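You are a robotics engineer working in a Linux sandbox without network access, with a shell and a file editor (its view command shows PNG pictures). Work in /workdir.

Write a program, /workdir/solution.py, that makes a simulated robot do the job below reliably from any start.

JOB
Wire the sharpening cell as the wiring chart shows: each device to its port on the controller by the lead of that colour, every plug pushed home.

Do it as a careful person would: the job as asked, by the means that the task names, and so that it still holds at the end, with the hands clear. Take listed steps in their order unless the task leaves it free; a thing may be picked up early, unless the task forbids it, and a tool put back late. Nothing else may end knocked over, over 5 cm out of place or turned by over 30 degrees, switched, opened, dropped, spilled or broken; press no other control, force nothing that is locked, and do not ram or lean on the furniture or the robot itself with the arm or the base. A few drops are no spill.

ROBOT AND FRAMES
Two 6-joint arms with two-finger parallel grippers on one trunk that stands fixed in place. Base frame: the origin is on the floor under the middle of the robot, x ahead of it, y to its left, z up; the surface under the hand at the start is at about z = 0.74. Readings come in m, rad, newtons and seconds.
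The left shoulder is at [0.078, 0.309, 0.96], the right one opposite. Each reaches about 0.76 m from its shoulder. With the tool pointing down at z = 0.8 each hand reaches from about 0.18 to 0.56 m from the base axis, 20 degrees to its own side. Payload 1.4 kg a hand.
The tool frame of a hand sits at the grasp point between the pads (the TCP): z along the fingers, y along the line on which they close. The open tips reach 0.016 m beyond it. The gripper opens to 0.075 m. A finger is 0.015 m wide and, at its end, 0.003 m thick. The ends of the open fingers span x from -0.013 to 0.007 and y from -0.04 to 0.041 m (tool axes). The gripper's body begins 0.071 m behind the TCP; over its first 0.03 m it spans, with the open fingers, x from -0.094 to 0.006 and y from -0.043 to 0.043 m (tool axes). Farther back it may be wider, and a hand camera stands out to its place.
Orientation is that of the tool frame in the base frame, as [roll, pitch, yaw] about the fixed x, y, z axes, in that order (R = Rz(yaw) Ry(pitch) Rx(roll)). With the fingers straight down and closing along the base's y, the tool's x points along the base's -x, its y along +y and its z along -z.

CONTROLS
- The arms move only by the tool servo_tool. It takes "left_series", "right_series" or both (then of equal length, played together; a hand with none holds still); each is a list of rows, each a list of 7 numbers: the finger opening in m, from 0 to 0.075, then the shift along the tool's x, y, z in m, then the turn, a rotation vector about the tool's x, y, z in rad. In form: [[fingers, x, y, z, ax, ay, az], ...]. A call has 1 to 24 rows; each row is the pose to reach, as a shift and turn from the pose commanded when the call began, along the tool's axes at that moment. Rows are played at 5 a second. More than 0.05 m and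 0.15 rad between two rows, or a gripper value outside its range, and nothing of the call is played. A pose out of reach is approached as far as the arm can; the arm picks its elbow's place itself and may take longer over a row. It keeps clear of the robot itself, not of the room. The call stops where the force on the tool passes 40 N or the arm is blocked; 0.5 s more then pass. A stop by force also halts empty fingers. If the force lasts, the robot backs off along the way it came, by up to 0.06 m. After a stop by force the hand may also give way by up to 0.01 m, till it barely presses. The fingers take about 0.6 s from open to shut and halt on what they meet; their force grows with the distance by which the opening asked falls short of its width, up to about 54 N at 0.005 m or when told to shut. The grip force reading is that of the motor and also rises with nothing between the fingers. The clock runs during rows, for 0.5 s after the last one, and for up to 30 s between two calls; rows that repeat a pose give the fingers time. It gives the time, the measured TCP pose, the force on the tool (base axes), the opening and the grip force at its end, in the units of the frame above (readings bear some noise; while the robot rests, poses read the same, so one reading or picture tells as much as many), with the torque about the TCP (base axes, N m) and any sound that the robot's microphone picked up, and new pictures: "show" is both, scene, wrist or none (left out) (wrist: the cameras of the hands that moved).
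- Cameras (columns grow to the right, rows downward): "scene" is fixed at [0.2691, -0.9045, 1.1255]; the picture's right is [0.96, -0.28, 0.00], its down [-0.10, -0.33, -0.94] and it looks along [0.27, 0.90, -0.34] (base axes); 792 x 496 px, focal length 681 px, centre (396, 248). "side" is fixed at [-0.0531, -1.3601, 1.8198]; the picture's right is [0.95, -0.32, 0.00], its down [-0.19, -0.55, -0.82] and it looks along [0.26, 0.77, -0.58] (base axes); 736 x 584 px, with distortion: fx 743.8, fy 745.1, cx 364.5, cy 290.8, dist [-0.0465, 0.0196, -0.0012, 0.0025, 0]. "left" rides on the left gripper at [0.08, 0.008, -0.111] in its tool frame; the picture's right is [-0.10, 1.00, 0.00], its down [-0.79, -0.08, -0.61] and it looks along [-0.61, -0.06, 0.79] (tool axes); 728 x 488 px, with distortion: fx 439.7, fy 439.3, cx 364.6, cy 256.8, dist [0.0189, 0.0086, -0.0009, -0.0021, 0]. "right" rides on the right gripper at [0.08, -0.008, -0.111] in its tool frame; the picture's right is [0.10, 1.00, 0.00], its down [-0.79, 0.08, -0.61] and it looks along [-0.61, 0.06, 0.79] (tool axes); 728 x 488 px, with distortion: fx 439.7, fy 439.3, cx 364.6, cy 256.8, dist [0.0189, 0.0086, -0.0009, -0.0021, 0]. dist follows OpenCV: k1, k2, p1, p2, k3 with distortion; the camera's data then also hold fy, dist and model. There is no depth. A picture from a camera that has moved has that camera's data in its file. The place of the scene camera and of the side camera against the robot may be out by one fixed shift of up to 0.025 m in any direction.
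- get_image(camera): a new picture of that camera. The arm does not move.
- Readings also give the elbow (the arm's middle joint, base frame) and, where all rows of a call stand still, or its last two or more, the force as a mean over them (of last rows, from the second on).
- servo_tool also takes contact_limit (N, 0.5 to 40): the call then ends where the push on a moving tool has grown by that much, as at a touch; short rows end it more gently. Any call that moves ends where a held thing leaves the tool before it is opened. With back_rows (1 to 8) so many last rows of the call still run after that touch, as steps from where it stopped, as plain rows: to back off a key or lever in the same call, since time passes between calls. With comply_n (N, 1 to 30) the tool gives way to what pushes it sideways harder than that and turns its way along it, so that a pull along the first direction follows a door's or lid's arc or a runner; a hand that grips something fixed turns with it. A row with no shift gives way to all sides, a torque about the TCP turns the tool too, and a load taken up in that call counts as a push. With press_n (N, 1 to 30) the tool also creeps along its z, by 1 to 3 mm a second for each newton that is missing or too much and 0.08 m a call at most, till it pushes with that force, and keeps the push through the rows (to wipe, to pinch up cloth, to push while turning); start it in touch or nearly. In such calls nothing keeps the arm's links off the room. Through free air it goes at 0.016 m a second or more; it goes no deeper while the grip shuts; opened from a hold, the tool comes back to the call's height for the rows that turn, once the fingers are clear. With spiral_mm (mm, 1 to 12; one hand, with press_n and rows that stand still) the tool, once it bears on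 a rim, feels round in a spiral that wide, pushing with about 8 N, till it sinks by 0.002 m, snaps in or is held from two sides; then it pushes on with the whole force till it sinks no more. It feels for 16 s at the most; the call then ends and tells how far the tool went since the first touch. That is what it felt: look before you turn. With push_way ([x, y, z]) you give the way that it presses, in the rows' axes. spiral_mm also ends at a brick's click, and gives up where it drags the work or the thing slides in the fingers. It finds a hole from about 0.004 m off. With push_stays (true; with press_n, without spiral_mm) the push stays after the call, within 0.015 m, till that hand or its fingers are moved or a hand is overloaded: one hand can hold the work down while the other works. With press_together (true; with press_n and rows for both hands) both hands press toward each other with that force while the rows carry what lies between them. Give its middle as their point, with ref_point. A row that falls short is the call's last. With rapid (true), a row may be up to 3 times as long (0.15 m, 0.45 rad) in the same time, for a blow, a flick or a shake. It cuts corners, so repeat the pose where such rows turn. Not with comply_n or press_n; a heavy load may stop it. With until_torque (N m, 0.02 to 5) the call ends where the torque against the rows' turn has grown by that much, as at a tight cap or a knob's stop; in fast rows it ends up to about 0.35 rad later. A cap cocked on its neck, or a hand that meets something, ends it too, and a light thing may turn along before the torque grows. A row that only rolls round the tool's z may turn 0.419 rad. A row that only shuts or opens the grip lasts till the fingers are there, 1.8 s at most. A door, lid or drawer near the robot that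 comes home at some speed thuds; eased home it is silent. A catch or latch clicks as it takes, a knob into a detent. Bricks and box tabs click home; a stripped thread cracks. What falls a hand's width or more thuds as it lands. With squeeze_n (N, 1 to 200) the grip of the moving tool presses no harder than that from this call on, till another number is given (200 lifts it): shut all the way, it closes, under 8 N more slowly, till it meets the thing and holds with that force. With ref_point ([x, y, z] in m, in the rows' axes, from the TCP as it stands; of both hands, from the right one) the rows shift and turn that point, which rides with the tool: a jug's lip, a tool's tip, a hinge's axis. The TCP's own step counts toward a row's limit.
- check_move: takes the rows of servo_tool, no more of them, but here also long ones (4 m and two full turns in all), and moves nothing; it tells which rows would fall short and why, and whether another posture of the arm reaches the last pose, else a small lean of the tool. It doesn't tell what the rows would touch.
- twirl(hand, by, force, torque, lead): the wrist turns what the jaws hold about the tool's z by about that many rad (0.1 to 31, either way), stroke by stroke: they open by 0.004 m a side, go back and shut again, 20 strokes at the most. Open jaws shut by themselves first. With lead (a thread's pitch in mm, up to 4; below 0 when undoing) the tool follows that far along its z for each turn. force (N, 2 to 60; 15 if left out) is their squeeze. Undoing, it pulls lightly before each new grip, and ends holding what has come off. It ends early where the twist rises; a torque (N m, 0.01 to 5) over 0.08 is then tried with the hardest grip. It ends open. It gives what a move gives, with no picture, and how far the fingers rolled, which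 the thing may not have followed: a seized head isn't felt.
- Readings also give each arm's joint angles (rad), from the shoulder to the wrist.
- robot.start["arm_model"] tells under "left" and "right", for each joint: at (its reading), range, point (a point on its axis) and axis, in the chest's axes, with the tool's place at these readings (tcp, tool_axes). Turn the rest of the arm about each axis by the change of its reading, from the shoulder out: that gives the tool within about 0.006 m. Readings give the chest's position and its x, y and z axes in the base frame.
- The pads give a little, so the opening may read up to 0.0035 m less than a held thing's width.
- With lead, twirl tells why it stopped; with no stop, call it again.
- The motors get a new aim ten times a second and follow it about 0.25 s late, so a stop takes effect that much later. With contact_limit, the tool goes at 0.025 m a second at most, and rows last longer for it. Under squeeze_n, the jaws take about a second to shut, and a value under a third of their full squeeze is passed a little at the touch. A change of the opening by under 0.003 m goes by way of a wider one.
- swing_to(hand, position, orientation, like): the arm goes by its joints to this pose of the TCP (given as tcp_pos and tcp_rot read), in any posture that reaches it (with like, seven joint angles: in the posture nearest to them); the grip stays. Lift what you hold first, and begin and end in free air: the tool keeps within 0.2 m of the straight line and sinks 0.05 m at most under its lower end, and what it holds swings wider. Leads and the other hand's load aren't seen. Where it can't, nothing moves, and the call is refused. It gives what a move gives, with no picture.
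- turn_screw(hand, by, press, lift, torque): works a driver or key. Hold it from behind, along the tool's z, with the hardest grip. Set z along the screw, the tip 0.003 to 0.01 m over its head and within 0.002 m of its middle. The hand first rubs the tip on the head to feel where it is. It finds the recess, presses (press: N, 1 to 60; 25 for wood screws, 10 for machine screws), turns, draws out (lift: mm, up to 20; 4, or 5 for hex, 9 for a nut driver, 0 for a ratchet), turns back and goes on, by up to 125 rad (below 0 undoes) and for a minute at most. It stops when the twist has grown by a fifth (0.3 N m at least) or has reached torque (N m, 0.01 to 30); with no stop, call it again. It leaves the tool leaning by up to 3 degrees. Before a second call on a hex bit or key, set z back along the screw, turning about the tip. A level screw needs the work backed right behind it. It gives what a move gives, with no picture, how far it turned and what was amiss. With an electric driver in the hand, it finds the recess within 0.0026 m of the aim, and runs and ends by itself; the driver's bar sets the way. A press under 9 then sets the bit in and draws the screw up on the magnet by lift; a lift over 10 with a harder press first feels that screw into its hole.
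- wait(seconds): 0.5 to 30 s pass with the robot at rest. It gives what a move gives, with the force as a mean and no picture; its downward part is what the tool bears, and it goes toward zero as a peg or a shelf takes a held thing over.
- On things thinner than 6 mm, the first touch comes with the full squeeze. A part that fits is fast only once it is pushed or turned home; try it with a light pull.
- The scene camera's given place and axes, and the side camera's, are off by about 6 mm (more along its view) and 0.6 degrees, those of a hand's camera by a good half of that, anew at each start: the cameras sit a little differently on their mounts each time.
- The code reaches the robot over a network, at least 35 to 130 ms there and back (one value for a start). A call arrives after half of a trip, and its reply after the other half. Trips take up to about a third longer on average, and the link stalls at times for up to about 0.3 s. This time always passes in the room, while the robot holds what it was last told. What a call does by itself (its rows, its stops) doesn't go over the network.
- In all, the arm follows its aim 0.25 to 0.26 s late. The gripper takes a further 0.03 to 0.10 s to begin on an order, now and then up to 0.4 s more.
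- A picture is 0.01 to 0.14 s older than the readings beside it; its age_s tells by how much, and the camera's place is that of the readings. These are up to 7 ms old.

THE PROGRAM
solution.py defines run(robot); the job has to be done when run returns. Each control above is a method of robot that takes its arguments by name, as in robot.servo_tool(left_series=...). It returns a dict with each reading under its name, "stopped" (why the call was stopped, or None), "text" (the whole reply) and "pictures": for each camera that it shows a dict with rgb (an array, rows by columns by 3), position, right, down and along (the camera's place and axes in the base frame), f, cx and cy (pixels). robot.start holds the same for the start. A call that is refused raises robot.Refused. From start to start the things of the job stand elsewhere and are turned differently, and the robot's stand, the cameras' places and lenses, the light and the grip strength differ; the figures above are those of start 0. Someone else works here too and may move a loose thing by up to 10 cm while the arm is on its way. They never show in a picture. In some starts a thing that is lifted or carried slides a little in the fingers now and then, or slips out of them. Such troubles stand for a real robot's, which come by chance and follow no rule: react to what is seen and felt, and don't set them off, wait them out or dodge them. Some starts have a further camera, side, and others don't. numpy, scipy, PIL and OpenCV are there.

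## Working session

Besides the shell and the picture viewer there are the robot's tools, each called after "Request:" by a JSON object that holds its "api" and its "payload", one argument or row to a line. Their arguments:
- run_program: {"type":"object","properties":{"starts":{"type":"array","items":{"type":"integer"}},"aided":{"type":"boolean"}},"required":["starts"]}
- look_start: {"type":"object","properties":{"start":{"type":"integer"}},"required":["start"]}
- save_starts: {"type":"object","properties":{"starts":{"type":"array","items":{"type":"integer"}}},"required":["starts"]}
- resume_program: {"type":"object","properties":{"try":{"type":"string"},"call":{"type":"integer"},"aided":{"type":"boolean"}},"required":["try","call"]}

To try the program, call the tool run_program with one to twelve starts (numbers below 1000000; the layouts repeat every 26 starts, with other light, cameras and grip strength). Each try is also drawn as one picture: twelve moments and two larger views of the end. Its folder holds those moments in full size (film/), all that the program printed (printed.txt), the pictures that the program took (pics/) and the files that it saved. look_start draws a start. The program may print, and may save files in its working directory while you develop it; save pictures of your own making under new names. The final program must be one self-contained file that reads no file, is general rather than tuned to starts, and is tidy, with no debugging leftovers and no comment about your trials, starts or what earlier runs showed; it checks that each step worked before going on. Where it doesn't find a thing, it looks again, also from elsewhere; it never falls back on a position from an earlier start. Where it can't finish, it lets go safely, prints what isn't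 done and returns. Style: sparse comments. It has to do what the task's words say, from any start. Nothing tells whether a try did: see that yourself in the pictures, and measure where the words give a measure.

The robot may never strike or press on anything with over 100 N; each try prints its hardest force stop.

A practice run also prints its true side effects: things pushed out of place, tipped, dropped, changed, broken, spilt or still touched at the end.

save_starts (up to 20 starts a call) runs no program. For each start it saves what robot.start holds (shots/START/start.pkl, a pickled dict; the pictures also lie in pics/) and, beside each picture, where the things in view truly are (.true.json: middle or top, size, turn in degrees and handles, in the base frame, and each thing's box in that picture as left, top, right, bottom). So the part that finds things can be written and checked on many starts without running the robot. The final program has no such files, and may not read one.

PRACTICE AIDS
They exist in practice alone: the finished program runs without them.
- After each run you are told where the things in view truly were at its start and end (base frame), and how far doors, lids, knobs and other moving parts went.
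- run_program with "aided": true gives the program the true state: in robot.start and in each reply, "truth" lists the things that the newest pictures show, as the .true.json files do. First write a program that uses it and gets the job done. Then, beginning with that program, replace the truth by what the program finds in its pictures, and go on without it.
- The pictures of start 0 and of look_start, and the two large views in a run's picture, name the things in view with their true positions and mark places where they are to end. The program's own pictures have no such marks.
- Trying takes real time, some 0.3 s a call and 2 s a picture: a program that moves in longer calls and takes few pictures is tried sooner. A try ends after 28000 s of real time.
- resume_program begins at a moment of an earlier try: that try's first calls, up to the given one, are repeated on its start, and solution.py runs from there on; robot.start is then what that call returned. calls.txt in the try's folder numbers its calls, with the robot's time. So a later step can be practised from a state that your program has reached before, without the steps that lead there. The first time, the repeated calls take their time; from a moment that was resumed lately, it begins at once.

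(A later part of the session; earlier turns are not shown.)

```bash
cd /workdir; cat src/c_calib.py src/d_room.py
```

```text
# The row of boxes, in its own frame: the origin lies amid the controller's ports, y runs along the sockets.
SOCKETS = {'camera': 0.32, 'sensor': 0.2, 'CAM': 0.105, '1': 0.063, '2': 0.021, '3': -0.021, '4': -0.063,
           'MOTOR': -0.105, 'lamp': -0.2, 'relay': -0.32}
SOCKET_SIZE = {name: (0.0125, 0.005) if name in ('camera', 'CAM') else (0.0052, 0.0052) if name in ('MOTOR', 'relay')
               else (0.0035, 0.0035) for name in SOCKETS}
MARKS = np.array([[0, y, TOP] for y in SOCKETS.values()] + [[0.031, 0.008 * k - 0.06, TOP] for k in range(16)])
MARK_SIZE = np.array(list(SOCKET_SIZE.values()) + [(0.02, 0.0025)] * 16)


def mark_kinds(marks):
    """For each mark of the model, which of the seen marks have its shape."""
    length, width, full = marks[:, 4], marks[:, 5], marks[:, 6]
    L, W = MARK_SIZE[:, :1], MARK_SIZE[:, 1:]
    return ((length > 0.75 * L) & (length < 1.15 * L + 0.0022) & (width > 0.55 * W) & (width < 1.15 * W + 0.0016)
            & (full > 0.8))


def match_marks(marks, places, gate):
    if not len(marks):
        return np.zeros((0, 2), int)
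    d = np.linalg.norm(places[:, None, :2] - marks[None, :, 2:4], axis=2) + ~mark_kinds(marks)
    nearest = d.argmin(1)
    pairs = [(i, j) for i, j in enumerate(nearest) if d[i, j] < gate and d[:, j].argmin() == i]
    return np.array(pairs, int).reshape(-1, 2)


def search_marks(marks, places=None, spread=None):
    """Matches the seen marks to the model by trying pairs of sockets, near the expected places if there are any."""
    best, best_score = np.zeros((0, 2), int), 0.0
    if len(marks) < 2:
        return best
    model, seen = MARKS[:, 0] + 1j * MARKS[:, 1], marks[:, 2] + 1j * marks[:, 3]
    fits = mark_kinds(marks)
    options = np.argwhere(fits[:len(SOCKETS)])
    if places is not None:
        options = [(i, j) for i, j in options if norm(places[i, :2] - marks[j, 2:4]) < spread]
    for i, j in options:
        for k, m in options:
            if not i < k <= i + 4 or j == m:
                continue
            factor = (seen[m] - seen[j]) / (model[k] - model[i])
            if abs(abs(factor) - 1) > 0.12 or abs(np.angle(factor)) > 0.7:
                continue
            guess = seen[j] + factor * (model - model[i])
            pairs = match_marks(marks, np.c_[guess.real, guess.imag], 0.003)
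            score = np.sum(np.where(pairs[:, 0] < len(SOCKETS), 1.0, 0.3)
                           * (1 - np.abs(guess[pairs[:, 0]] - seen[pairs[:, 1]]) / 0.006))
            if score > best_score:
                best, best_score = pairs, score
    return best


class Calibration:
    """Finds the row's place and each arm's errors from the sockets and vents that the hand cameras see.

    Per arm: five terms for each joint (offset, give under weight, play by motion, play by weight, scale),
    then the turn and shift of the camera's mount, and the shift and tilt of the arm's foot.
    """
    MEAN = np.r_[np.zeros(6), 0, 0.001, 0.002, 0.005, 0.002, 0, -0.003, -0.001, -0.001, -0.001, -0.001, -0.001,
                 0, 0, 0, 0.002, 0.003, 0, np.zeros(17)]
    SPREAD = np.r_[0.015, 0.02, 0.02, 0.035, 0.03, 0.035, 1e-5, 0.001, 0.002, 0.006, 0.006, 1e-5, [0.0006] * 6,
                   1e-5, 1e-5, 1e-5, 0.002, 0.002, 1e-5, [0.005] * 6, [0.006] * 3, [0.003] * 3,
                   0.008, 0.004, 0.003, 0.003, 0.002]

    def __init__(self, chains, mounts):
        self.chains, self.mounts = chains, mounts
        self.x = {hand: self.MEAN.copy() for hand in chains}
        self.place = None
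        self.sights, self.tips = [], {hand: [] for hand in chains}

    @property
    def row(self):
        return frame(np.eye(3), [*self.place, 0])

    def socket(self, name):
        return apply(self.row, [0, SOCKETS[name], TOP])

    def terms(self, hand, q, way=0.0):
        chain = self.chains[hand]
        tau = chain.weight_torque(q)
        return np.array([np.ones(6), tau, way * np.ones(6), np.tanh(tau / 0.05), q - chain.square])

    def error(self, hand, terms):
        return (self.x[hand][:30].reshape(5, 6) * terms).sum(0)

    def foot(self, hand):
        x, p = self.x[hand], self.chains[hand].point[0]
        R = rot([x[39], x[40], 0])
        return frame(R, p - R @ p + x[36:39])

    def tool(self, hand, q, way=0.0):
        return self.foot(hand) @ self.chains[hand].fk(q + self.error(hand, self.terms(hand, q, way)))

    def mount(self, hand):
        return self.mounts[hand] @ frame(rot(self.x[hand][30:33]), self.x[hand][33:36])

    def joints(self, hand, T):
        """Motor angles that truly put the tool at T."""
        true = self.chains[hand].ik(inv(self.foot(hand)) @ T)
        if np.isnan(true).any():
            return true
        q = true - self.x[hand][:6]
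        return true - self.error(hand, self.terms(hand, q))

    def locate(self, view):
        view.mount = self.mount(view.hand)
        view.tool = self.tool(view.hand, view.q, view.way)
        view.T = view.tool @ view.mount

    def learn(self, view):
        """Uses the marks in a picture; returns how many were recognised."""
        marks = view.marks()
        known = sum(s[0] == view.hand for s in self.sights)
        if self.place is None:
            pairs = search_marks(marks)
            if np.sum(pairs[:, 0] < len(SOCKETS)) < 4 or len(pairs) < 9:
                return 0
            self.place = np.mean(marks[pairs[:, 1], 2:4] - MARKS[pairs[:, 0], :2], axis=0)
        else:
            places = apply(self.row, MARKS)
            pairs = search_marks(marks, places, 0.06 if known < 1 else 0.018 if known < 3 else 0.01)
            if len(pairs) < (7 if known < 1 else 2):
                pairs = match_marks(marks, places, 0.005 if known >= 3 else 0.0)
                pairs = pairs[pairs[:, 0] < len(SOCKETS)]
        if not len(pairs):
            return 0
        self.sights.append((view.hand, view.q, self.terms(view.hand, view.q, view.way), MARKS[pairs[:, 0]],
                            (marks[pairs[:, 1], :2] - view.c) / view.f))
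        self.solve(6 if known < 3 else 2)
        self.locate(view)
        return len(pairs)

    def learn_tips(self, view):
        """Uses the open fingers' tips to place the camera on the hand."""
        mount = self.mounts[view.hand]
        tips = fingertips(view, mount)
        if tips is None:
            return False
        tips = (tips - view.c) / view.f
        rays = np.c_[tips, np.ones(2)] @ mount[:3, :3].T
        depths = np.linalg.lstsq(np.c_[-rays[0], rays[1]], FINGERTIPS[1] - FINGERTIPS[0], rcond=None)[0]
        off = mount[:3, 3] + rays * depths[:, None] - FINGERTIPS
        if norm(off[1] - off[0]) > 0.001 or norm(off[0]) > 0.013:
            return False
        self.tips[view.hand].append(tips)
        return True

    @staticmethod
    def residual(P, seen):
        """Image residual of points in the camera frame, with its slopes by the points and by the mount."""
        slope = np.zeros((len(P), 2, 3))
        slope[:, 0, 0] = slope[:, 1, 1] = 1 / P[:, 2]
        slope[:, :, 2] = -P[:, :2] / P[:, 2:] ** 2
        by_mount = np.concatenate([np.cross(slope, P[:, None]), -slope], 2)
        return (P[:, :2] / P[:, 2:] - seen).ravel(), slope, by_mount.reshape(-1, 6)

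    def solve(self, rounds):
        hands, n = list(self.chains), len(self.MEAN)
        spread = np.r_[self.SPREAD, self.SPREAD, 1.0, 1.0]
        for _ in range(rounds):
            H = np.diag(spread ** -2.0)
            g = np.r_[self.x[hands[0]] - self.MEAN, self.x[hands[1]] - self.MEAN, 0, 0] / spread ** 2
            self.misfit = []
            poses = {hand: (self.foot(hand), self.mount(hand)) for hand in hands}
            for hand, q, terms, model, seen in self.sights:
                foot, mount = poses[hand]
                T, points, axes = self.chains[hand].links(q + self.error(hand, terms))
                points, axes = apply(foot, points[[0, 1, 2, 3, 4, 5, 0, 0]]), np.r_[axes @ foot[:3, :3].T, [EX, EY]]
                cam, P = foot @ T @ mount, apply(self.row, model)
                r, slope, by_mount = self.residual(apply(inv(cam), P), seen)
                slope = slope @ cam[:3, :3].T
                by_axis = -np.einsum('nak,njk->naj', slope, np.cross(axes, P[:, None] - points)).reshape(-1, 8)
                slope = slope.reshape(-1, 3)
                J = np.c_[np.tile(by_axis[:, :6], 5) * terms.ravel(), by_mount, -slope, by_axis[:, 6:], slope[:, :2]]
                # The marks of one picture share that posture's own small joint errors.
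                shared = by_axis[:, :6] * 0.0012
                noise = np.full(len(r), 0.001 ** 2)
                for _ in range(2):
                    W = np.linalg.inv(np.diag(noise) + shared @ shared.T)
                    noise = 0.001 ** 2 * (1 + np.abs(noise * (W @ r)) / 0.002)
                W /= 1 + np.sqrt(r @ W @ r / len(r)) / 4
                at = np.r_[np.arange(n) + n * hands.index(hand), 2 * n, 2 * n + 1]
                H[np.ix_(at, at)] += J.T @ W @ J
                g[at] += J.T @ W @ r
                self.misfit.append(r)
            for k, hand in enumerate(hands):
                if self.tips[hand]:
                    r, _, J = self.residual(apply(inv(poses[hand][1]), FINGERTIPS), np.median(self.tips[hand], axis=0))
                    at = n * k + np.arange(30, 36)
                    H[np.ix_(at, at)] += J.T @ J / 0.0012 ** 2
                    g[at] += J.T @ r / 0.0012 ** 2
            step = np.linalg.solve(H, -g)
            for k, hand in enumerate(hands):
                self.x[hand] = self.x[hand] + step[n * k:n * k + n]
            self.place = self.place + step[-2:]
PAD = np.array([0.001, 0, 0.0095])
CRUISE = 0.915
# Blocks that stand on the table, in the row's frame: x from, x to, y from, y to, top.
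FIXTURES = np.array([[-0.032, 0.048, -0.13, 0.13, TOP]]
                    + [[-0.035, 0.085, y - 0.0425, y + 0.0425, TOP] for y in (0.32, 0.2, -0.2, -0.32)]
                    + [[0.04, 0.076, -0.218, -0.182, 0.868], [0.035, 0.08, -0.35, -0.29, 0.795],
                       [0.05, 0.07, 0.175, 0.225, 0.815], [0.046, 0.085, 0.304, 0.336, 0.853],
                       [0.031, 0.05, 0.309, 0.331, 0.836], [-1.0, 1.0, 0.62, 1.0, 2.0]])
STAND = np.array([-1.0, 0.168, -0.43, 0.43, 0.853])
CHART = np.array([0.335, -0.235, 0.21])
CHART_FACE = unit([-0.30, 0, 0.155])


def held(phi, psi, s):
    """A plug's pose in the tool: tipped by phi from the fingers' way, rolled by psi, gripped s ahead of its middle."""
    R = turns(EY, phi) @ turns(EZ, psi)
    return frame(R, PAD - np.asarray(s)[..., None] * R[..., :3, 2])


def grip_of(H):
    """The tipping angle of a held plug, and where along it the pads lie."""
    return float(np.arctan2(H[0, 2], H[2, 2])), float((PAD - H[:3, 3]) @ H[:3, 2])


def finger_balls(opening, depths):
    balls = []
    for depth in depths:
        r = (0.003 + 0.25 * depth) / 2
        flat, sloped = 0.006 - r, -0.003 - 0.75 * depth + 1.25 * r
        for x in np.linspace(flat, sloped, 3 if depth < 0.03 else 4):
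            balls += [[x, way * (opening / 2 + r), 0.016 - depth, r] for way in (-1, 1)]
    return balls


def hand_balls(side, opening, fine=False):
    """Spheres (x, y, z, radius) that stand for a hand, in its tool frame."""
    depths = ((0.0018, 0.0045, 0.008, 0.012, 0.017, 0.023, 0.031, 0.041, 0.053, 0.067, 0.08) if fine
              else (0.0018, 0.011, 0.025, 0.045, 0.07))
    body = [[x, y, -0.086, 0.019] for x in (-0.078, -0.044, -0.01) for y in (-0.03, 0, 0.03)]
    return np.array(finger_balls(opening, depths) + body + [
        [-0.044, 0, -0.125, 0.037], [-0.044, 0, -0.166, 0.05], [0.005, 0, -0.135, 0.016], [0.042, 0, -0.125, 0.014],
        [0.08, 0.008 * side, -0.111, 0.021]])


def hand_lumps(side):
    return np.array([[-0.005, 0, -0.005, 0.022], [-0.025, 0, -0.04, 0.038], [-0.044, 0, -0.09, 0.066],
                     [-0.044, 0, -0.166, 0.052], [0.03, 0, -0.128, 0.025], [0.08, 0.008 * side, -0.111, 0.023]])


def placed(T, balls):
    centres = apply(T, balls[:, :3])
    return np.concatenate([centres, np.broadcast_to(balls[:, 3:], centres.shape[:-1] + (1,))], -1)


def gaps(a, b):
    """Distances between all spheres of two sets."""
    square = ((a[..., :3] ** 2).sum(-1)[..., None] + (b[..., :3] ** 2).sum(-1)[..., None, :]
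              - 2 * a[..., :3] @ np.swapaxes(b[..., :3], -1, -2))
    return np.sqrt(np.maximum(square, 0)) - a[..., 3:] - b[..., None, :, 3]


class Room:
    """What the hands must keep clear of."""

    def __init__(self, cal):
        self.cal = cal
        self.plugged = set()

    def blocks(self):
        if self.cal.place is None:
            return np.array([STAND, [0.2, 1.0, -1.0, 1.0, 0.87]])
        plugs = [[-0.009, 0.009, SOCKETS[name] - 0.009, SOCKETS[name] + 0.009, TOP + 0.045] for name in self.plugged]
        return np.vstack([np.vstack([FIXTURES] + plugs) + np.r_[np.repeat(self.cal.place, 2), 0], STAND])

    def clearance(self, balls):
        """How far each sphere is from the things on the table, the stand and the wall."""
        x, y, z, r = np.moveaxis(balls, -1, 0)
        nearest = np.full(x.shape, 1.0)
        for x0, x1, y0, y1, top in self.blocks():
            dx, dy, dz = np.maximum(x0 - x, x - x1), np.maximum(y0 - y, y - y1), z - top
            outside = np.sqrt(np.maximum(dx, 0) ** 2 + np.maximum(dy, 0) ** 2 + np.maximum(dz, 0) ** 2)
            nearest = np.minimum(nearest, outside + np.minimum(np.maximum(np.maximum(dx, dy), dz), 0))
        if self.cal.place is not None:
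            x, y = x - self.cal.place[0], y - self.cal.place[1]
            face = (x - CHART[0]) * CHART_FACE[0] + (z - TABLE) * CHART_FACE[2]
            nearest = np.minimum(nearest, np.maximum(np.maximum(face, z - 1.05), np.maximum(CHART[1] - y, y - CHART[2])))
        return nearest - r

    def level(self, place):
        """The height of what lies under a place."""
        x0, x1, y0, y1, top = self.blocks().T
        under = (x0 < place[0]) & (place[0] < x1) & (y0 < place[1]) & (place[1] < y1) & (top <= TOP)
        return TOP if under.any() else TABLE
```

```bash
cd /workdir; cat src/e_arm.py src/f_plan.py
```

```text
OPEN = 0.075
FRICTION = np.array([0.0055, 0.018, 0.015, 0.0095, 0.012, 0.011])
STIFFNESS = np.array([80.0, 80, 80, 10, 10, 10])


class Setback(Exception):
    """A step did not work out; the job may try again."""


class Arm:
    """One arm, driven through its joints' friction. Poses are true ones, by the calibration."""

    def __init__(self, robot, hand, chain, room):
        self.robot, self.hand, self.chain, self.room, self.cal = robot, hand, chain, room, room.cal
        self.other = self.plug = None
        self.side = 1 if hand == 'left' else -1
        self.q, self.way = chain.q0.copy(), np.zeros(6)
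        self.aim, self.aim_q = chain.fk(chain.q0), chain.q0.copy()
        self.slack = np.array([-FRICTION, FRICTION])
        self.opening, self.snapped = OPEN, False
        self.read(robot.start)

    def read(self, reply):
        hand = self.hand
        q = np.array(reply[hand + '_joint angles'])[JOINTS]
        T, J = self.chain.jacobian(q)
        R = Rot.from_euler('xyz', reply[hand + '_tcp_rot']).as_matrix()
        trust = np.array([1 / 0.00015] * 3 + [1 / 0.001] * 3)
        e = np.r_[reply[hand + '_tcp_pos'] - T[:3, 3], rotvec(R @ T[:3, :3].T)] * trust
        J = J * trust[:, None]
        q = q + np.linalg.solve(J.T @ J + np.eye(6) / 0.0008 ** 2, J.T @ e)
        self.way = np.where(np.abs(q - self.q) > 0.003, np.clip((self.aim_q - q) / 0.005, -1, 1), self.way)
        self.q, self.reply = q, reply
        self.gap, self.force = reply[hand + '_finger_gap'], np.array(reply[hand + '_wrist_force'])
        self.snapped |= 'snap' in str(reply.get('heard'))

    @property
    def T(self):
        return self.cal.tool(self.hand, self.q, self.way)

    def joints(self, T, margin=0.03):
        q = self.cal.joints(self.hand, T)
        return q if self.chain.margin(q) > margin else None

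    def postures(self, T):
        return self.chain.ik(inv(self.cal.foot(self.hand)) @ T) - self.cal.x[self.hand][:6]

    def lumps(self, q):
        """For many postures: the tool's pose, and spheres round the hand and the forearm."""
        T, points = self.chain.skeleton(q + self.cal.x[self.hand][:6])
        foot = self.cal.foot(self.hand)
        T, points = foot @ T, apply(foot, points)
        forearm = points[:, :1] + np.linspace(0, 1, 4)[:, None] * (points[:, 1:2] - points[:, :1])
        return T, np.concatenate([placed(T, hand_lumps(self.side)), np.insert(forearm, 3, 0.05, axis=2)], 1)

    def admitted(self, q):
        """For many postures: whether the robot lets the camera come that near to its stand."""
        camera = apply(self.chain.skeleton(q)[0], hand_lumps(self.side)[-1, :3])
        return (camera[:, 0] > 0.195) | (camera[:, 2] > 0.88) | (np.abs(camera[:, 1]) > 0.46)

    def bent(self, q, points, force):
        """For many postures: the aims with which a point of the tool bears down with a force."""
        heights = [(self.chain.skeleton(q + 0.001 * d)[0] @ np.insert(points, 3, 1, axis=1)[..., None])[:, 2, 0]
                   for d in np.eye(7, 6)]
        return q - (heights[:6] - heights[6]).T / 0.001 * force / STIFFNESS

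    def clearance(self, q):
        T, lumps = self.lumps(q)
        parts = np.concatenate([placed(T, hand_balls(self.side, self.opening)[::3]), lumps[:, 3:]], 1)
        if self.plug is not None:
            parts = np.concatenate([parts, placed(T @ self.plug, np.array([[0, 0, 0.02, 0.012]]))], 1)
        room = np.minimum(self.room.clearance(parts), parts[..., 2] - parts[..., 3] - TABLE).min(1)
        other = gaps(lumps, self.other.lumps(self.other.q[None])[1]).min((1, 2))
        return np.minimum(np.minimum(room, other), np.where(self.admitted(q), 1.0, -0.01))

    def slide(self, q, shift):
        """Postures that lead from q along a straight shift, the hand leaning where the joints need it."""
        path, count = [q], int(np.ceil(norm(shift) / 0.02))
        for _ in range(count):
            J = self.chain.jacobian(path[-1])[1] * np.array([1, 1, 1, 0.06, 0.06, 0.06])[:, None]
            free = np.ones(6, bool)
            for _ in range(3):
                step = np.linalg.solve((J * free).T @ (J * free) + 3e-5 * np.eye(6), shift / count @ (J * free)[:3])
                free &= ~((path[-1] + step < self.chain.lo + 0.04) & (step < 0)
                          | (path[-1] + step > self.chain.hi - 0.04) & (step > 0))
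            path.append(path[-1] + step * free)
        return path

    def column(self, q, level=CRUISE):
        rise = level - self.cal.tool(self.hand, q)[2, 3]
        return self.slide(q, rise * EZ) if rise > 0.005 else [q]

    def route(self, start, goal):
        """Two postures by way of which the arm gets from start to goal without touching anything."""
        rng = np.random.default_rng(0)
        need = min(0.025, self.clearance(np.array([start, goal])).min() - 0.002)
        share = np.linspace(0, 1, 9)[:-1, None]
        for spread, count in ((0, 1), (0.1, 80), (0.2, 120), (0.35, 200), (0.6, 300)):
            vias = start + np.outer([1 / 3, 2 / 3], goal - start) + spread * rng.normal(size=(count, 2, 6))
            vias = np.clip(vias, self.chain.lo + 0.04, self.chain.hi - 0.04)
            stops = np.insert(vias, [0, 2], [start, goal], axis=1)
            paths = (stops[:, :-1, None] + share * np.diff(stops, axis=1)[:, :, None]).reshape(-1, 6)
            places = self.lumps(paths)[0][:, :3, 3].reshape(count, -1, 3)
            cost = (np.linalg.norm(np.diff(places, axis=1), axis=2).sum(1)
                    + 0.05 * np.linalg.norm(np.diff(stops, axis=1), axis=2).sum(1))
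            cost[self.clearance(paths).reshape(count, -1).min(1) < need] = np.inf
            cost[places[..., 2].min(1) < places[0, [0, -1], 2].min() - 0.03] = np.inf
            if np.isfinite(cost.min()):
                return list(vias[cost.argmin()])
        raise Setback('the %s arm finds no free way' % self.hand)

    def travel(self, goal, pace=0.035, short_by=(0, 0, 0)):
        """Goes up, over and down to a pose, or to one that is shifted from it."""
        q = self.joints(goal, 0.0)
        if q is None:
            raise Setback('the %s arm cannot reach a pose' % self.hand)
        up, down = self.column(self.q), self.column(self.slide(q, np.array(short_by))[-1])[::-1]
        if self.follow(up[1:] + self.route(up[-1], down[0]) + down, pace):
            raise Setback('the %s arm was stopped on its way' % self.hand)

    def play(self, aims, **options):
        """Plays joint aims as rows; returns why the robot stopped, or None."""
        for first in range(0, len(aims), 16):
            poses = [self.chain.fk(q) for q in aims[first:first + 16]]
            rows = [[self.opening, *D[:3, 3], *rotvec(D[:3, :3])] for D in (inv(self.aim) @ T for T in poses)]
            reply = self.robot.servo_tool(**{self.hand + '_series': [[float(v) for v in row] for row in rows]},
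                                          **options)
            self.aim, self.aim_q = poses[-1], aims[first + len(poses) - 1]
            self.read(reply)
            if reply['stopped'] and 'commanded pose is now the measured' in reply['text']:
                self.aim, self.aim_q = self.chain.fk(self.q), self.q.copy()
                return reply['stopped']
            if reply['stopped'] or any('out of reach' in key for key in reply):
                self.rest()
                return reply['stopped'] or 'out of reach'
        return None

    def rest(self):
        """Makes the commanded pose a known one again after rows that fell short."""
        for shift in (0.0, 0.005, 0.015, 0.03):
            self.aim_q = self.slide(self.q, np.array([shift, 0, shift]))[-1].copy()
            self.aim = self.chain.fk(self.aim_q)
            try:
                return self.read(self.robot.swing_to(
                    hand=self.hand, position=self.aim[:3, 3].tolist(), like=list(self.reply[self.hand + '_joint angles']),
                    orientation=Rot.from_matrix(self.aim[:3, :3]).as_euler('xyz').tolist()))
            except self.robot.Refused:
                continue
        self.aim, self.aim_q = self.chain.fk(self.q), self.q.copy()

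    def steps(self, start, end, pace):
        """Joint values from start to end, so close that no row passes the pace (m) or the turning limit."""
        count = 1
        while True:
            qs = [start + (end - start) * k / count for k in range(count + 1)]
            poses = [self.chain.fk(q) for q in qs]
            worst = max(max(d / pace, a / min(0.13, 6 * pace)) for d, a in map(apart, poses, poses[1:]))
            if worst <= 1:
                return qs[1:]
            count = max(count + 1, int(np.ceil(count * worst)))

    def follow(self, path, pace=0.03, **options):
        """Goes through motor angles, leading each joint by its friction."""
        aims, last, aim = [], self.q, self.aim_q
        for goal in path:
            for q in self.steps(last, goal, pace):
                way = np.sign(q - last) * (np.abs(goal - last) > 0.001)
                ahead = q + np.where(way > 0, self.slack[1], np.where(way < 0, self.slack[0], self.slack.mean(0)))
                aims += self.steps(aim, np.clip(ahead, self.chain.lo + 0.002, self.chain.hi - 0.002), 0.045)
                last, aim = q, aims[-1]
        before = self.q
        stopped = self.play(aims + [aim], **options)
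        if not stopped:
            lag = aim - self.q
            for side, sign in enumerate((-1, 1)):
                moved = (way == sign) & (sign * (self.q - before) > 0.002) & (np.abs(lag) < 2.2 * FRICTION)
                self.slack[side] = np.where(moved, 0.6 * self.slack[side] + 0.4 * lag, self.slack[side])
                self.slack[side] = 0.9 * self.slack[side] + 0.1 * sign * FRICTION
        return stopped

    def move(self, goal, pace=0.03, within=None):
        """Goes straight to a pose."""
        start = self.T
        d, a = apart(start, goal)
        count = int(np.ceil(max(d / 0.025, a / 0.2, 1)))
        path = [self.joints(between(start, goal, k / count), 0.0) for k in range(1, count + 1)]
        if path[-1] is None:
            raise Setback('the %s arm cannot reach a pose' % self.hand)
        if self.follow([q for q in path if q is not None], pace) or within and self.settle(goal, within):
            raise Setback('the %s arm was stopped on its way' % self.hand)

    def withdraw(self, back, rise=0.0, pace=0.012):
        self.follow(self.slide(self.q, rise * EZ - back * self.T[:3, 2])[1:], pace)

    def settle(self, goal, within, point=(0, 0, 0.01), tries=5):
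        """Nudges the joints until a point of the tool is where the goal pose has it."""
        for _ in range(tries):
            T = self.T
            miss = apply(goal, point) - apply(T, point)
            twist = rotvec(goal[:3, :3] @ T[:3, :3].T)
            if VERBOSE[0]: say('  settle', miss * 1e3, 'lag', self.aim_q - self.q, 'q', self.q, self.force)  #D
            if norm(miss) < within and norm(twist) < 1.5 * DEG:
                break
            _, p, a = self.chain.links(self.q)
            J = np.vstack([np.cross(a, apply(T, point) - p).T, 0.03 * a.T])
            e = np.r_[miss, 0.03 * twist]
            cost = np.array([1, 1.5, 1.2, 0.6, 0.6, 0.3]) * 0.03
            free = np.ones(6, bool)
            for _ in range(3):
                step = np.linalg.solve((J * free).T @ (J * free) + np.diag(cost ** 2) * 0.1, (J * free).T @ e)
                free &= np.abs(step) > 0.0012
            step *= free
            lag = self.aim_q - self.q
            edge = np.where(step > 0, self.slack[1], self.slack[0])
            taut = (lag * step > 0) & (np.abs(lag) > 0.6 * np.abs(edge))
            aim = self.q + step + np.where(free, np.where(taut, 0.3 * edge + 0.7 * lag, edge), 0.7 * lag)
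            stopped = self.play(self.steps(self.aim_q, aim, 0.045) + [aim])
            if stopped:
                return stopped
        return None

    def press(self, force, point, ahead=0.002):
        """Bears straight down with a point of the tool."""
        T, p, a = self.chain.links(self.q)
        J = np.vstack([np.cross(a, apply(T, point) - p).T, a.T])
        step = np.linalg.solve(J, [0, 0, -ahead, 0, 0, 0])
        lead = np.where(step > 0, self.slack[1], self.slack[0]) * np.minimum(np.abs(step) / (0.5 * ahead), 1)
        aim = self.q + step + lead - J[2] * force / STIFFNESS
        return self.play(self.steps(self.aim_q, aim, 0.008) + [aim] * 2)

    def grip(self, opening, rows=2, **options):
        self.opening = opening
        return self.play([self.aim_q] * rows, **options)

    def look(self):
        view = View(self.robot.get_image(camera=self.hand)['pictures'][self.hand])
        view.hand, view.q, view.way = self.hand, self.q.copy(), self.way.copy()
        self.cal.locate(view)
        view.hands = placed(inv(view.T), np.vstack([
            placed(arm.T, hand_balls(arm.side, arm.gap + 0.001, True) + [0, 0, 0, margin])
            for arm, margin in ((self, 0.0007), (self.other, 0.003))]))
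        view.call = CALLS[0]  #D
        return view
FRONT, REAR = 0.002, 0.008
SPREAD, RELEASE = 0.012, 0.007


def grid(*axes):
    return [a.ravel() for a in np.meshgrid(*axes, indexing='ij')]


def short(value, want):
    return np.maximum(1 - value / want, 0) ** 2


def width_in(colour, H):
    return 2 * float(np.abs(H[1, :2]) @ PLUGS[colour][0][:2])


def pin_tip(colour):
    half, pin, _ = PLUGS[colour]
    return EZ * (half[2] + pin)


def strain(arm, T, opening):
    """How awkward it is for an arm to work at each pose, by its joints' limits and the things around."""
    q = arm.postures(T)
    margin = arm.chain.margin(q)
    cost = np.full(len(T), np.inf)
    ok = (margin > 0.04) & arm.admitted(np.nan_to_num(q))
    balls = hand_balls(arm.side, opening)
    want = np.clip(0.004 + 0.15 * (0.016 - balls[:, 2]), 0, 0.018)
    balls = placed(T[ok], balls)
    free = (np.minimum(arm.room.clearance(balls), balls[..., 2] - balls[..., 3] - TABLE) / want)[:, 12:].min(1)
    cost[ok] = np.where(free > 0.2, 6 * short(free, 1) + 3 * short(margin[ok], 0.25), np.inf)
    return cost, q


def seated(arm, socket, colour, yaw):
    return frame(turns(EZ, yaw) @ DOWN, arm.cal.socket(socket) + [0, 0, PLUGS[colour][0][2]])


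def insertion(arm, socket, colour, grips):
    """The best of some grips for putting a plug in a socket: its cost, the grip and the plug's pose when home."""
    k, yaw = grid(np.arange(len(grips)), np.array([-90, 90] if colour == 'blue' else range(0, 360, 10)) * DEG)
    P, H = seated(arm, socket, colour, yaw), grips[k]
    T = P @ inv(H)
    cost, q = strain(arm, T, 0.013 + RELEASE)
    cost += 3 * short(arm.chain.margin(arm.postures(shifted(T, 0.03 * EZ))), 0.1)
    ok = np.flatnonzero(np.isfinite(cost))
    for force, price in ((11, np.inf), (15, 4), (20, 1)) if len(ok) else ():
        aims = arm.bent(q[ok], apply(H[ok], pin_tip(colour)), force)
        cost[ok[~arm.admitted(aims) | (arm.chain.margin(aims) < 0.01)]] += price
    phi = np.arctan2(H[:, 0, 2], H[:, 2, 2])
    cost += ((phi - 28 * DEG) / 0.35) ** 2 + 0.5 * np.nan_to_num(q[:, 4] - np.pi / 2) ** 2 + 0.3 * (1 + T[:, 0, 0])
    best = cost.argmin()
    return cost[best], H[best], P[best]


def rear_grips(colour, phis=range(10, 46, 5), psis=(0, 90), depths=(REAR,)):
    phi, psi, depth = grid(np.array(phis) * DEG, np.array(psis) * DEG, depths)
    return held(phi, psi, depth - PLUGS[colour][0][2])


def picking(arm, P, colour, front):
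    """The best way for an arm to take a lying plug by its front or its rear: cost, tool pose and grip."""
    half = PLUGS[colour][0]
    phi, psi, tilt = grid(np.r_[-110:-35:5, 70:141:5] * DEG, np.arange(4) * np.pi / 2, np.arange(-2, 3) * 7 * DEG)
    s = half[2] - FRONT if front else 0.005 - half[2]
    T = P @ inv(held(phi, psi + tilt, s))
    keep = (T[:, 2, 2] < -0.55) & (np.abs(T[:, 2, 1]) < 0.4)
    T, phi, psi, tilt = T[keep], phi[keep], psi[keep], tilt[keep]
    tips = np.array([[x, y * (half[1] + 0.006), 0.016] for x in (-0.003, 0.006) for y in (-1, 1)])
    low = apply(T, tips)[..., 2].min(1) - arm.room.level(P[:3, 3])
    T = shifted(T, np.outer(np.maximum(-low, 0), EZ))
    cost, q = strain(arm, T, 2 * half[1] + 0.012)
    cost += 3 * short(arm.chain.margin(arm.postures(shifted(T, 0.03 * EZ))), 0.1)
    lean = np.where(phi > 0, phi - np.pi / 2, phi + np.pi / 2)
    cost += (tilt / 0.17) ** 2 + ((lean - 20 * DEG) / 0.6) ** 2
    if front:
        cost += np.where(phi > 0, np.maximum(115 * DEG - phi, 0), np.maximum(phi + 75 * DEG, 0) * 2.5) ** 2 / 0.22 ** 2
    best = cost.argmin()
    return cost[best], T[best], held(phi[best], psi[best], s)


def crowding(giver, H, taker, grips, colour):
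    """For each grip of the taker: how tight it is between the two hands while the plug changes hands."""
    cost = []
    for G in grips:
        worst = np.inf
        for open_giver, back_giver, open_taker, back_taker in ((0, 0, 0, 0), (0, 0, 0.5, 0), (0, 0, 1, 0), (0, 0, 1, 0.01),
                                                               (0, 0, 1, 0.025), (1, 0, 0, 0), (1, 0.012, 0, 0)):
            a = hand_balls(giver.side, width_in(colour, H) + open_giver * SPREAD, True)
            b = hand_balls(taker.side, width_in(colour, G) + open_taker * SPREAD, True)
            want = 0.004 + 0.07 * (0.032 - a[:, 2, None] - b[:, 2])
            worst = min(worst, (gaps(placed(backed(np.eye(4), back_giver), a),
                                     placed(backed(H @ inv(G), back_taker), b)) / want).min())
        cost.append(8 * short(worst, 1) if worst > 0.1 else np.inf)
    return np.array(cost)


def meeting(giver, taker, grips, costs, spot, anchor):
    """Where two hands best meet to pass a plug: the cost, the plug's pose and the taker's grip.

    spot is where the plug had best be; anchor is a point that its cable passes, 0.3 m from the plug.
    """
    rng = np.random.default_rng(0)
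    usable = np.flatnonzero(np.isfinite(costs))
    if not len(usable):
        return np.inf, None, None
    k = rng.choice(usable, 12000)
    P = frame(Rot.random(len(k), random_state=rng).as_matrix(),
              rng.uniform([0.33, -0.2, 0.89], [0.52, 0.2, 0.97], (len(k), 3)))
    for spread in (0.25, 0.12, 0.06, 0):
        poses = P @ inv(giver.plug), P @ inv(grips[k])
        margin = np.min([arm.chain.margin(arm.postures(backed(T, back)))
                         for arm, T in zip((giver, taker), poses) for back in (0, 0.05)], axis=0)
        ok = np.flatnonzero(margin > 0.06)[:1500]
        if not len(ok):
            return np.inf, None, None
        P, k, margin, poses = P[ok], k[ok], margin[ok], [T[ok] for T in poses]
        a, b = (arm.lumps(arm.postures(T))[1] for arm, T in zip((giver, taker), poses))
        both = np.concatenate([a, b], 1)
        d = gaps(a, b)
        free = np.minimum(giver.room.clearance(both).min(1), np.minimum(d[:, 6:].min((1, 2)), d[..., 6:].min((1, 2))))
        tail = apply(P, [0, 0, -0.06])
        bend = (anchor - tail) / np.linalg.norm(anchor - tail, axis=1, keepdims=True)
        cost = (costs[k] + 4 * short(margin, 0.35) + 8 * short(free, 0.05) + np.where(free < 0.015, np.inf, 0)
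                + 3 * short((both[..., 2] - both[..., 3]).min(1) - TOP, 0.13)
                + ((P[:, :3, 3] - spot) ** 2).sum(1) / 0.12 ** 2
                + np.maximum(np.linalg.norm(anchor - tail, axis=1) - 0.2, 0) ** 2 / 0.05 ** 2
                + 0.5 * (1 + (bend * P[:, :3, 2]).sum(1)) + 0.5 * (1 + ((bend - 0.5 * EZ) * poses[1][:, :3, 0]).sum(1)))
        best = np.argsort(cost)[:30]
        if spread:
            again = np.tile(best, 30)
            noise = rng.normal(size=(len(again), 6)) * spread * (np.arange(len(again)) >= len(best))[:, None]
            P = frame(Rot.from_rotvec(noise[:, :3]).as_matrix() @ P[again, :3, :3], P[again, :3, 3] + 0.1 * noise[:, 3:])
            k = k[again]
    return cost[best[0]], P[best[0]], grips[k[best[0]]]


def viewpoint(arm, target, distance, shun=()):
    """A pose from which the hand camera sees a place clear of the fingers, from another side than those in shun."""
    yaw, lean, side = grid(np.arange(-90, 91, 15) * DEG, np.arange(-15, 46, 7.5) * DEG, np.arange(-2, 3) * 12 * DEG)
    mount, R = arm.cal.mount(arm.hand), attitude(yaw, lean, side)
    ray = R @ mount[:3, :3] @ unit([0, -0.27, 1])
    T = frame(R, target - distance * ray - R @ mount[:3, 3])
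    T = shifted(T, -ray * (np.maximum(0.89 - T[:, 2, 3], 0) / np.maximum(-ray[:, 2], 0.3))[:, None])
    q = arm.postures(T)
    margin = arm.chain.margin(q)
    cost = np.where(margin > 0.05, 4 * (1 + ray[:, 2]) + short(margin, 0.25) + 0.3 * side ** 2 + 0.1 * yaw ** 2, np.inf)
    for other in shun:
        cost += 2 * short(np.linalg.norm(ray - other, axis=1), 0.6)
    ok = np.isfinite(cost)
    if ok.any():
        sight = target - np.linspace(0.025, 0.2, 8)[:, None] * ray[ok, None]
        cost[ok] += np.where(arm.clearance(q[ok]) > 0.02, 0, np.inf)
        cost[ok] += 2 * short(np.maximum(arm.room.clearance(np.insert(sight, 3, 0, axis=2)).min(1), 0), 0.02)
    best = cost.argmin()
    return cost[best], T[best], ray[best]
```

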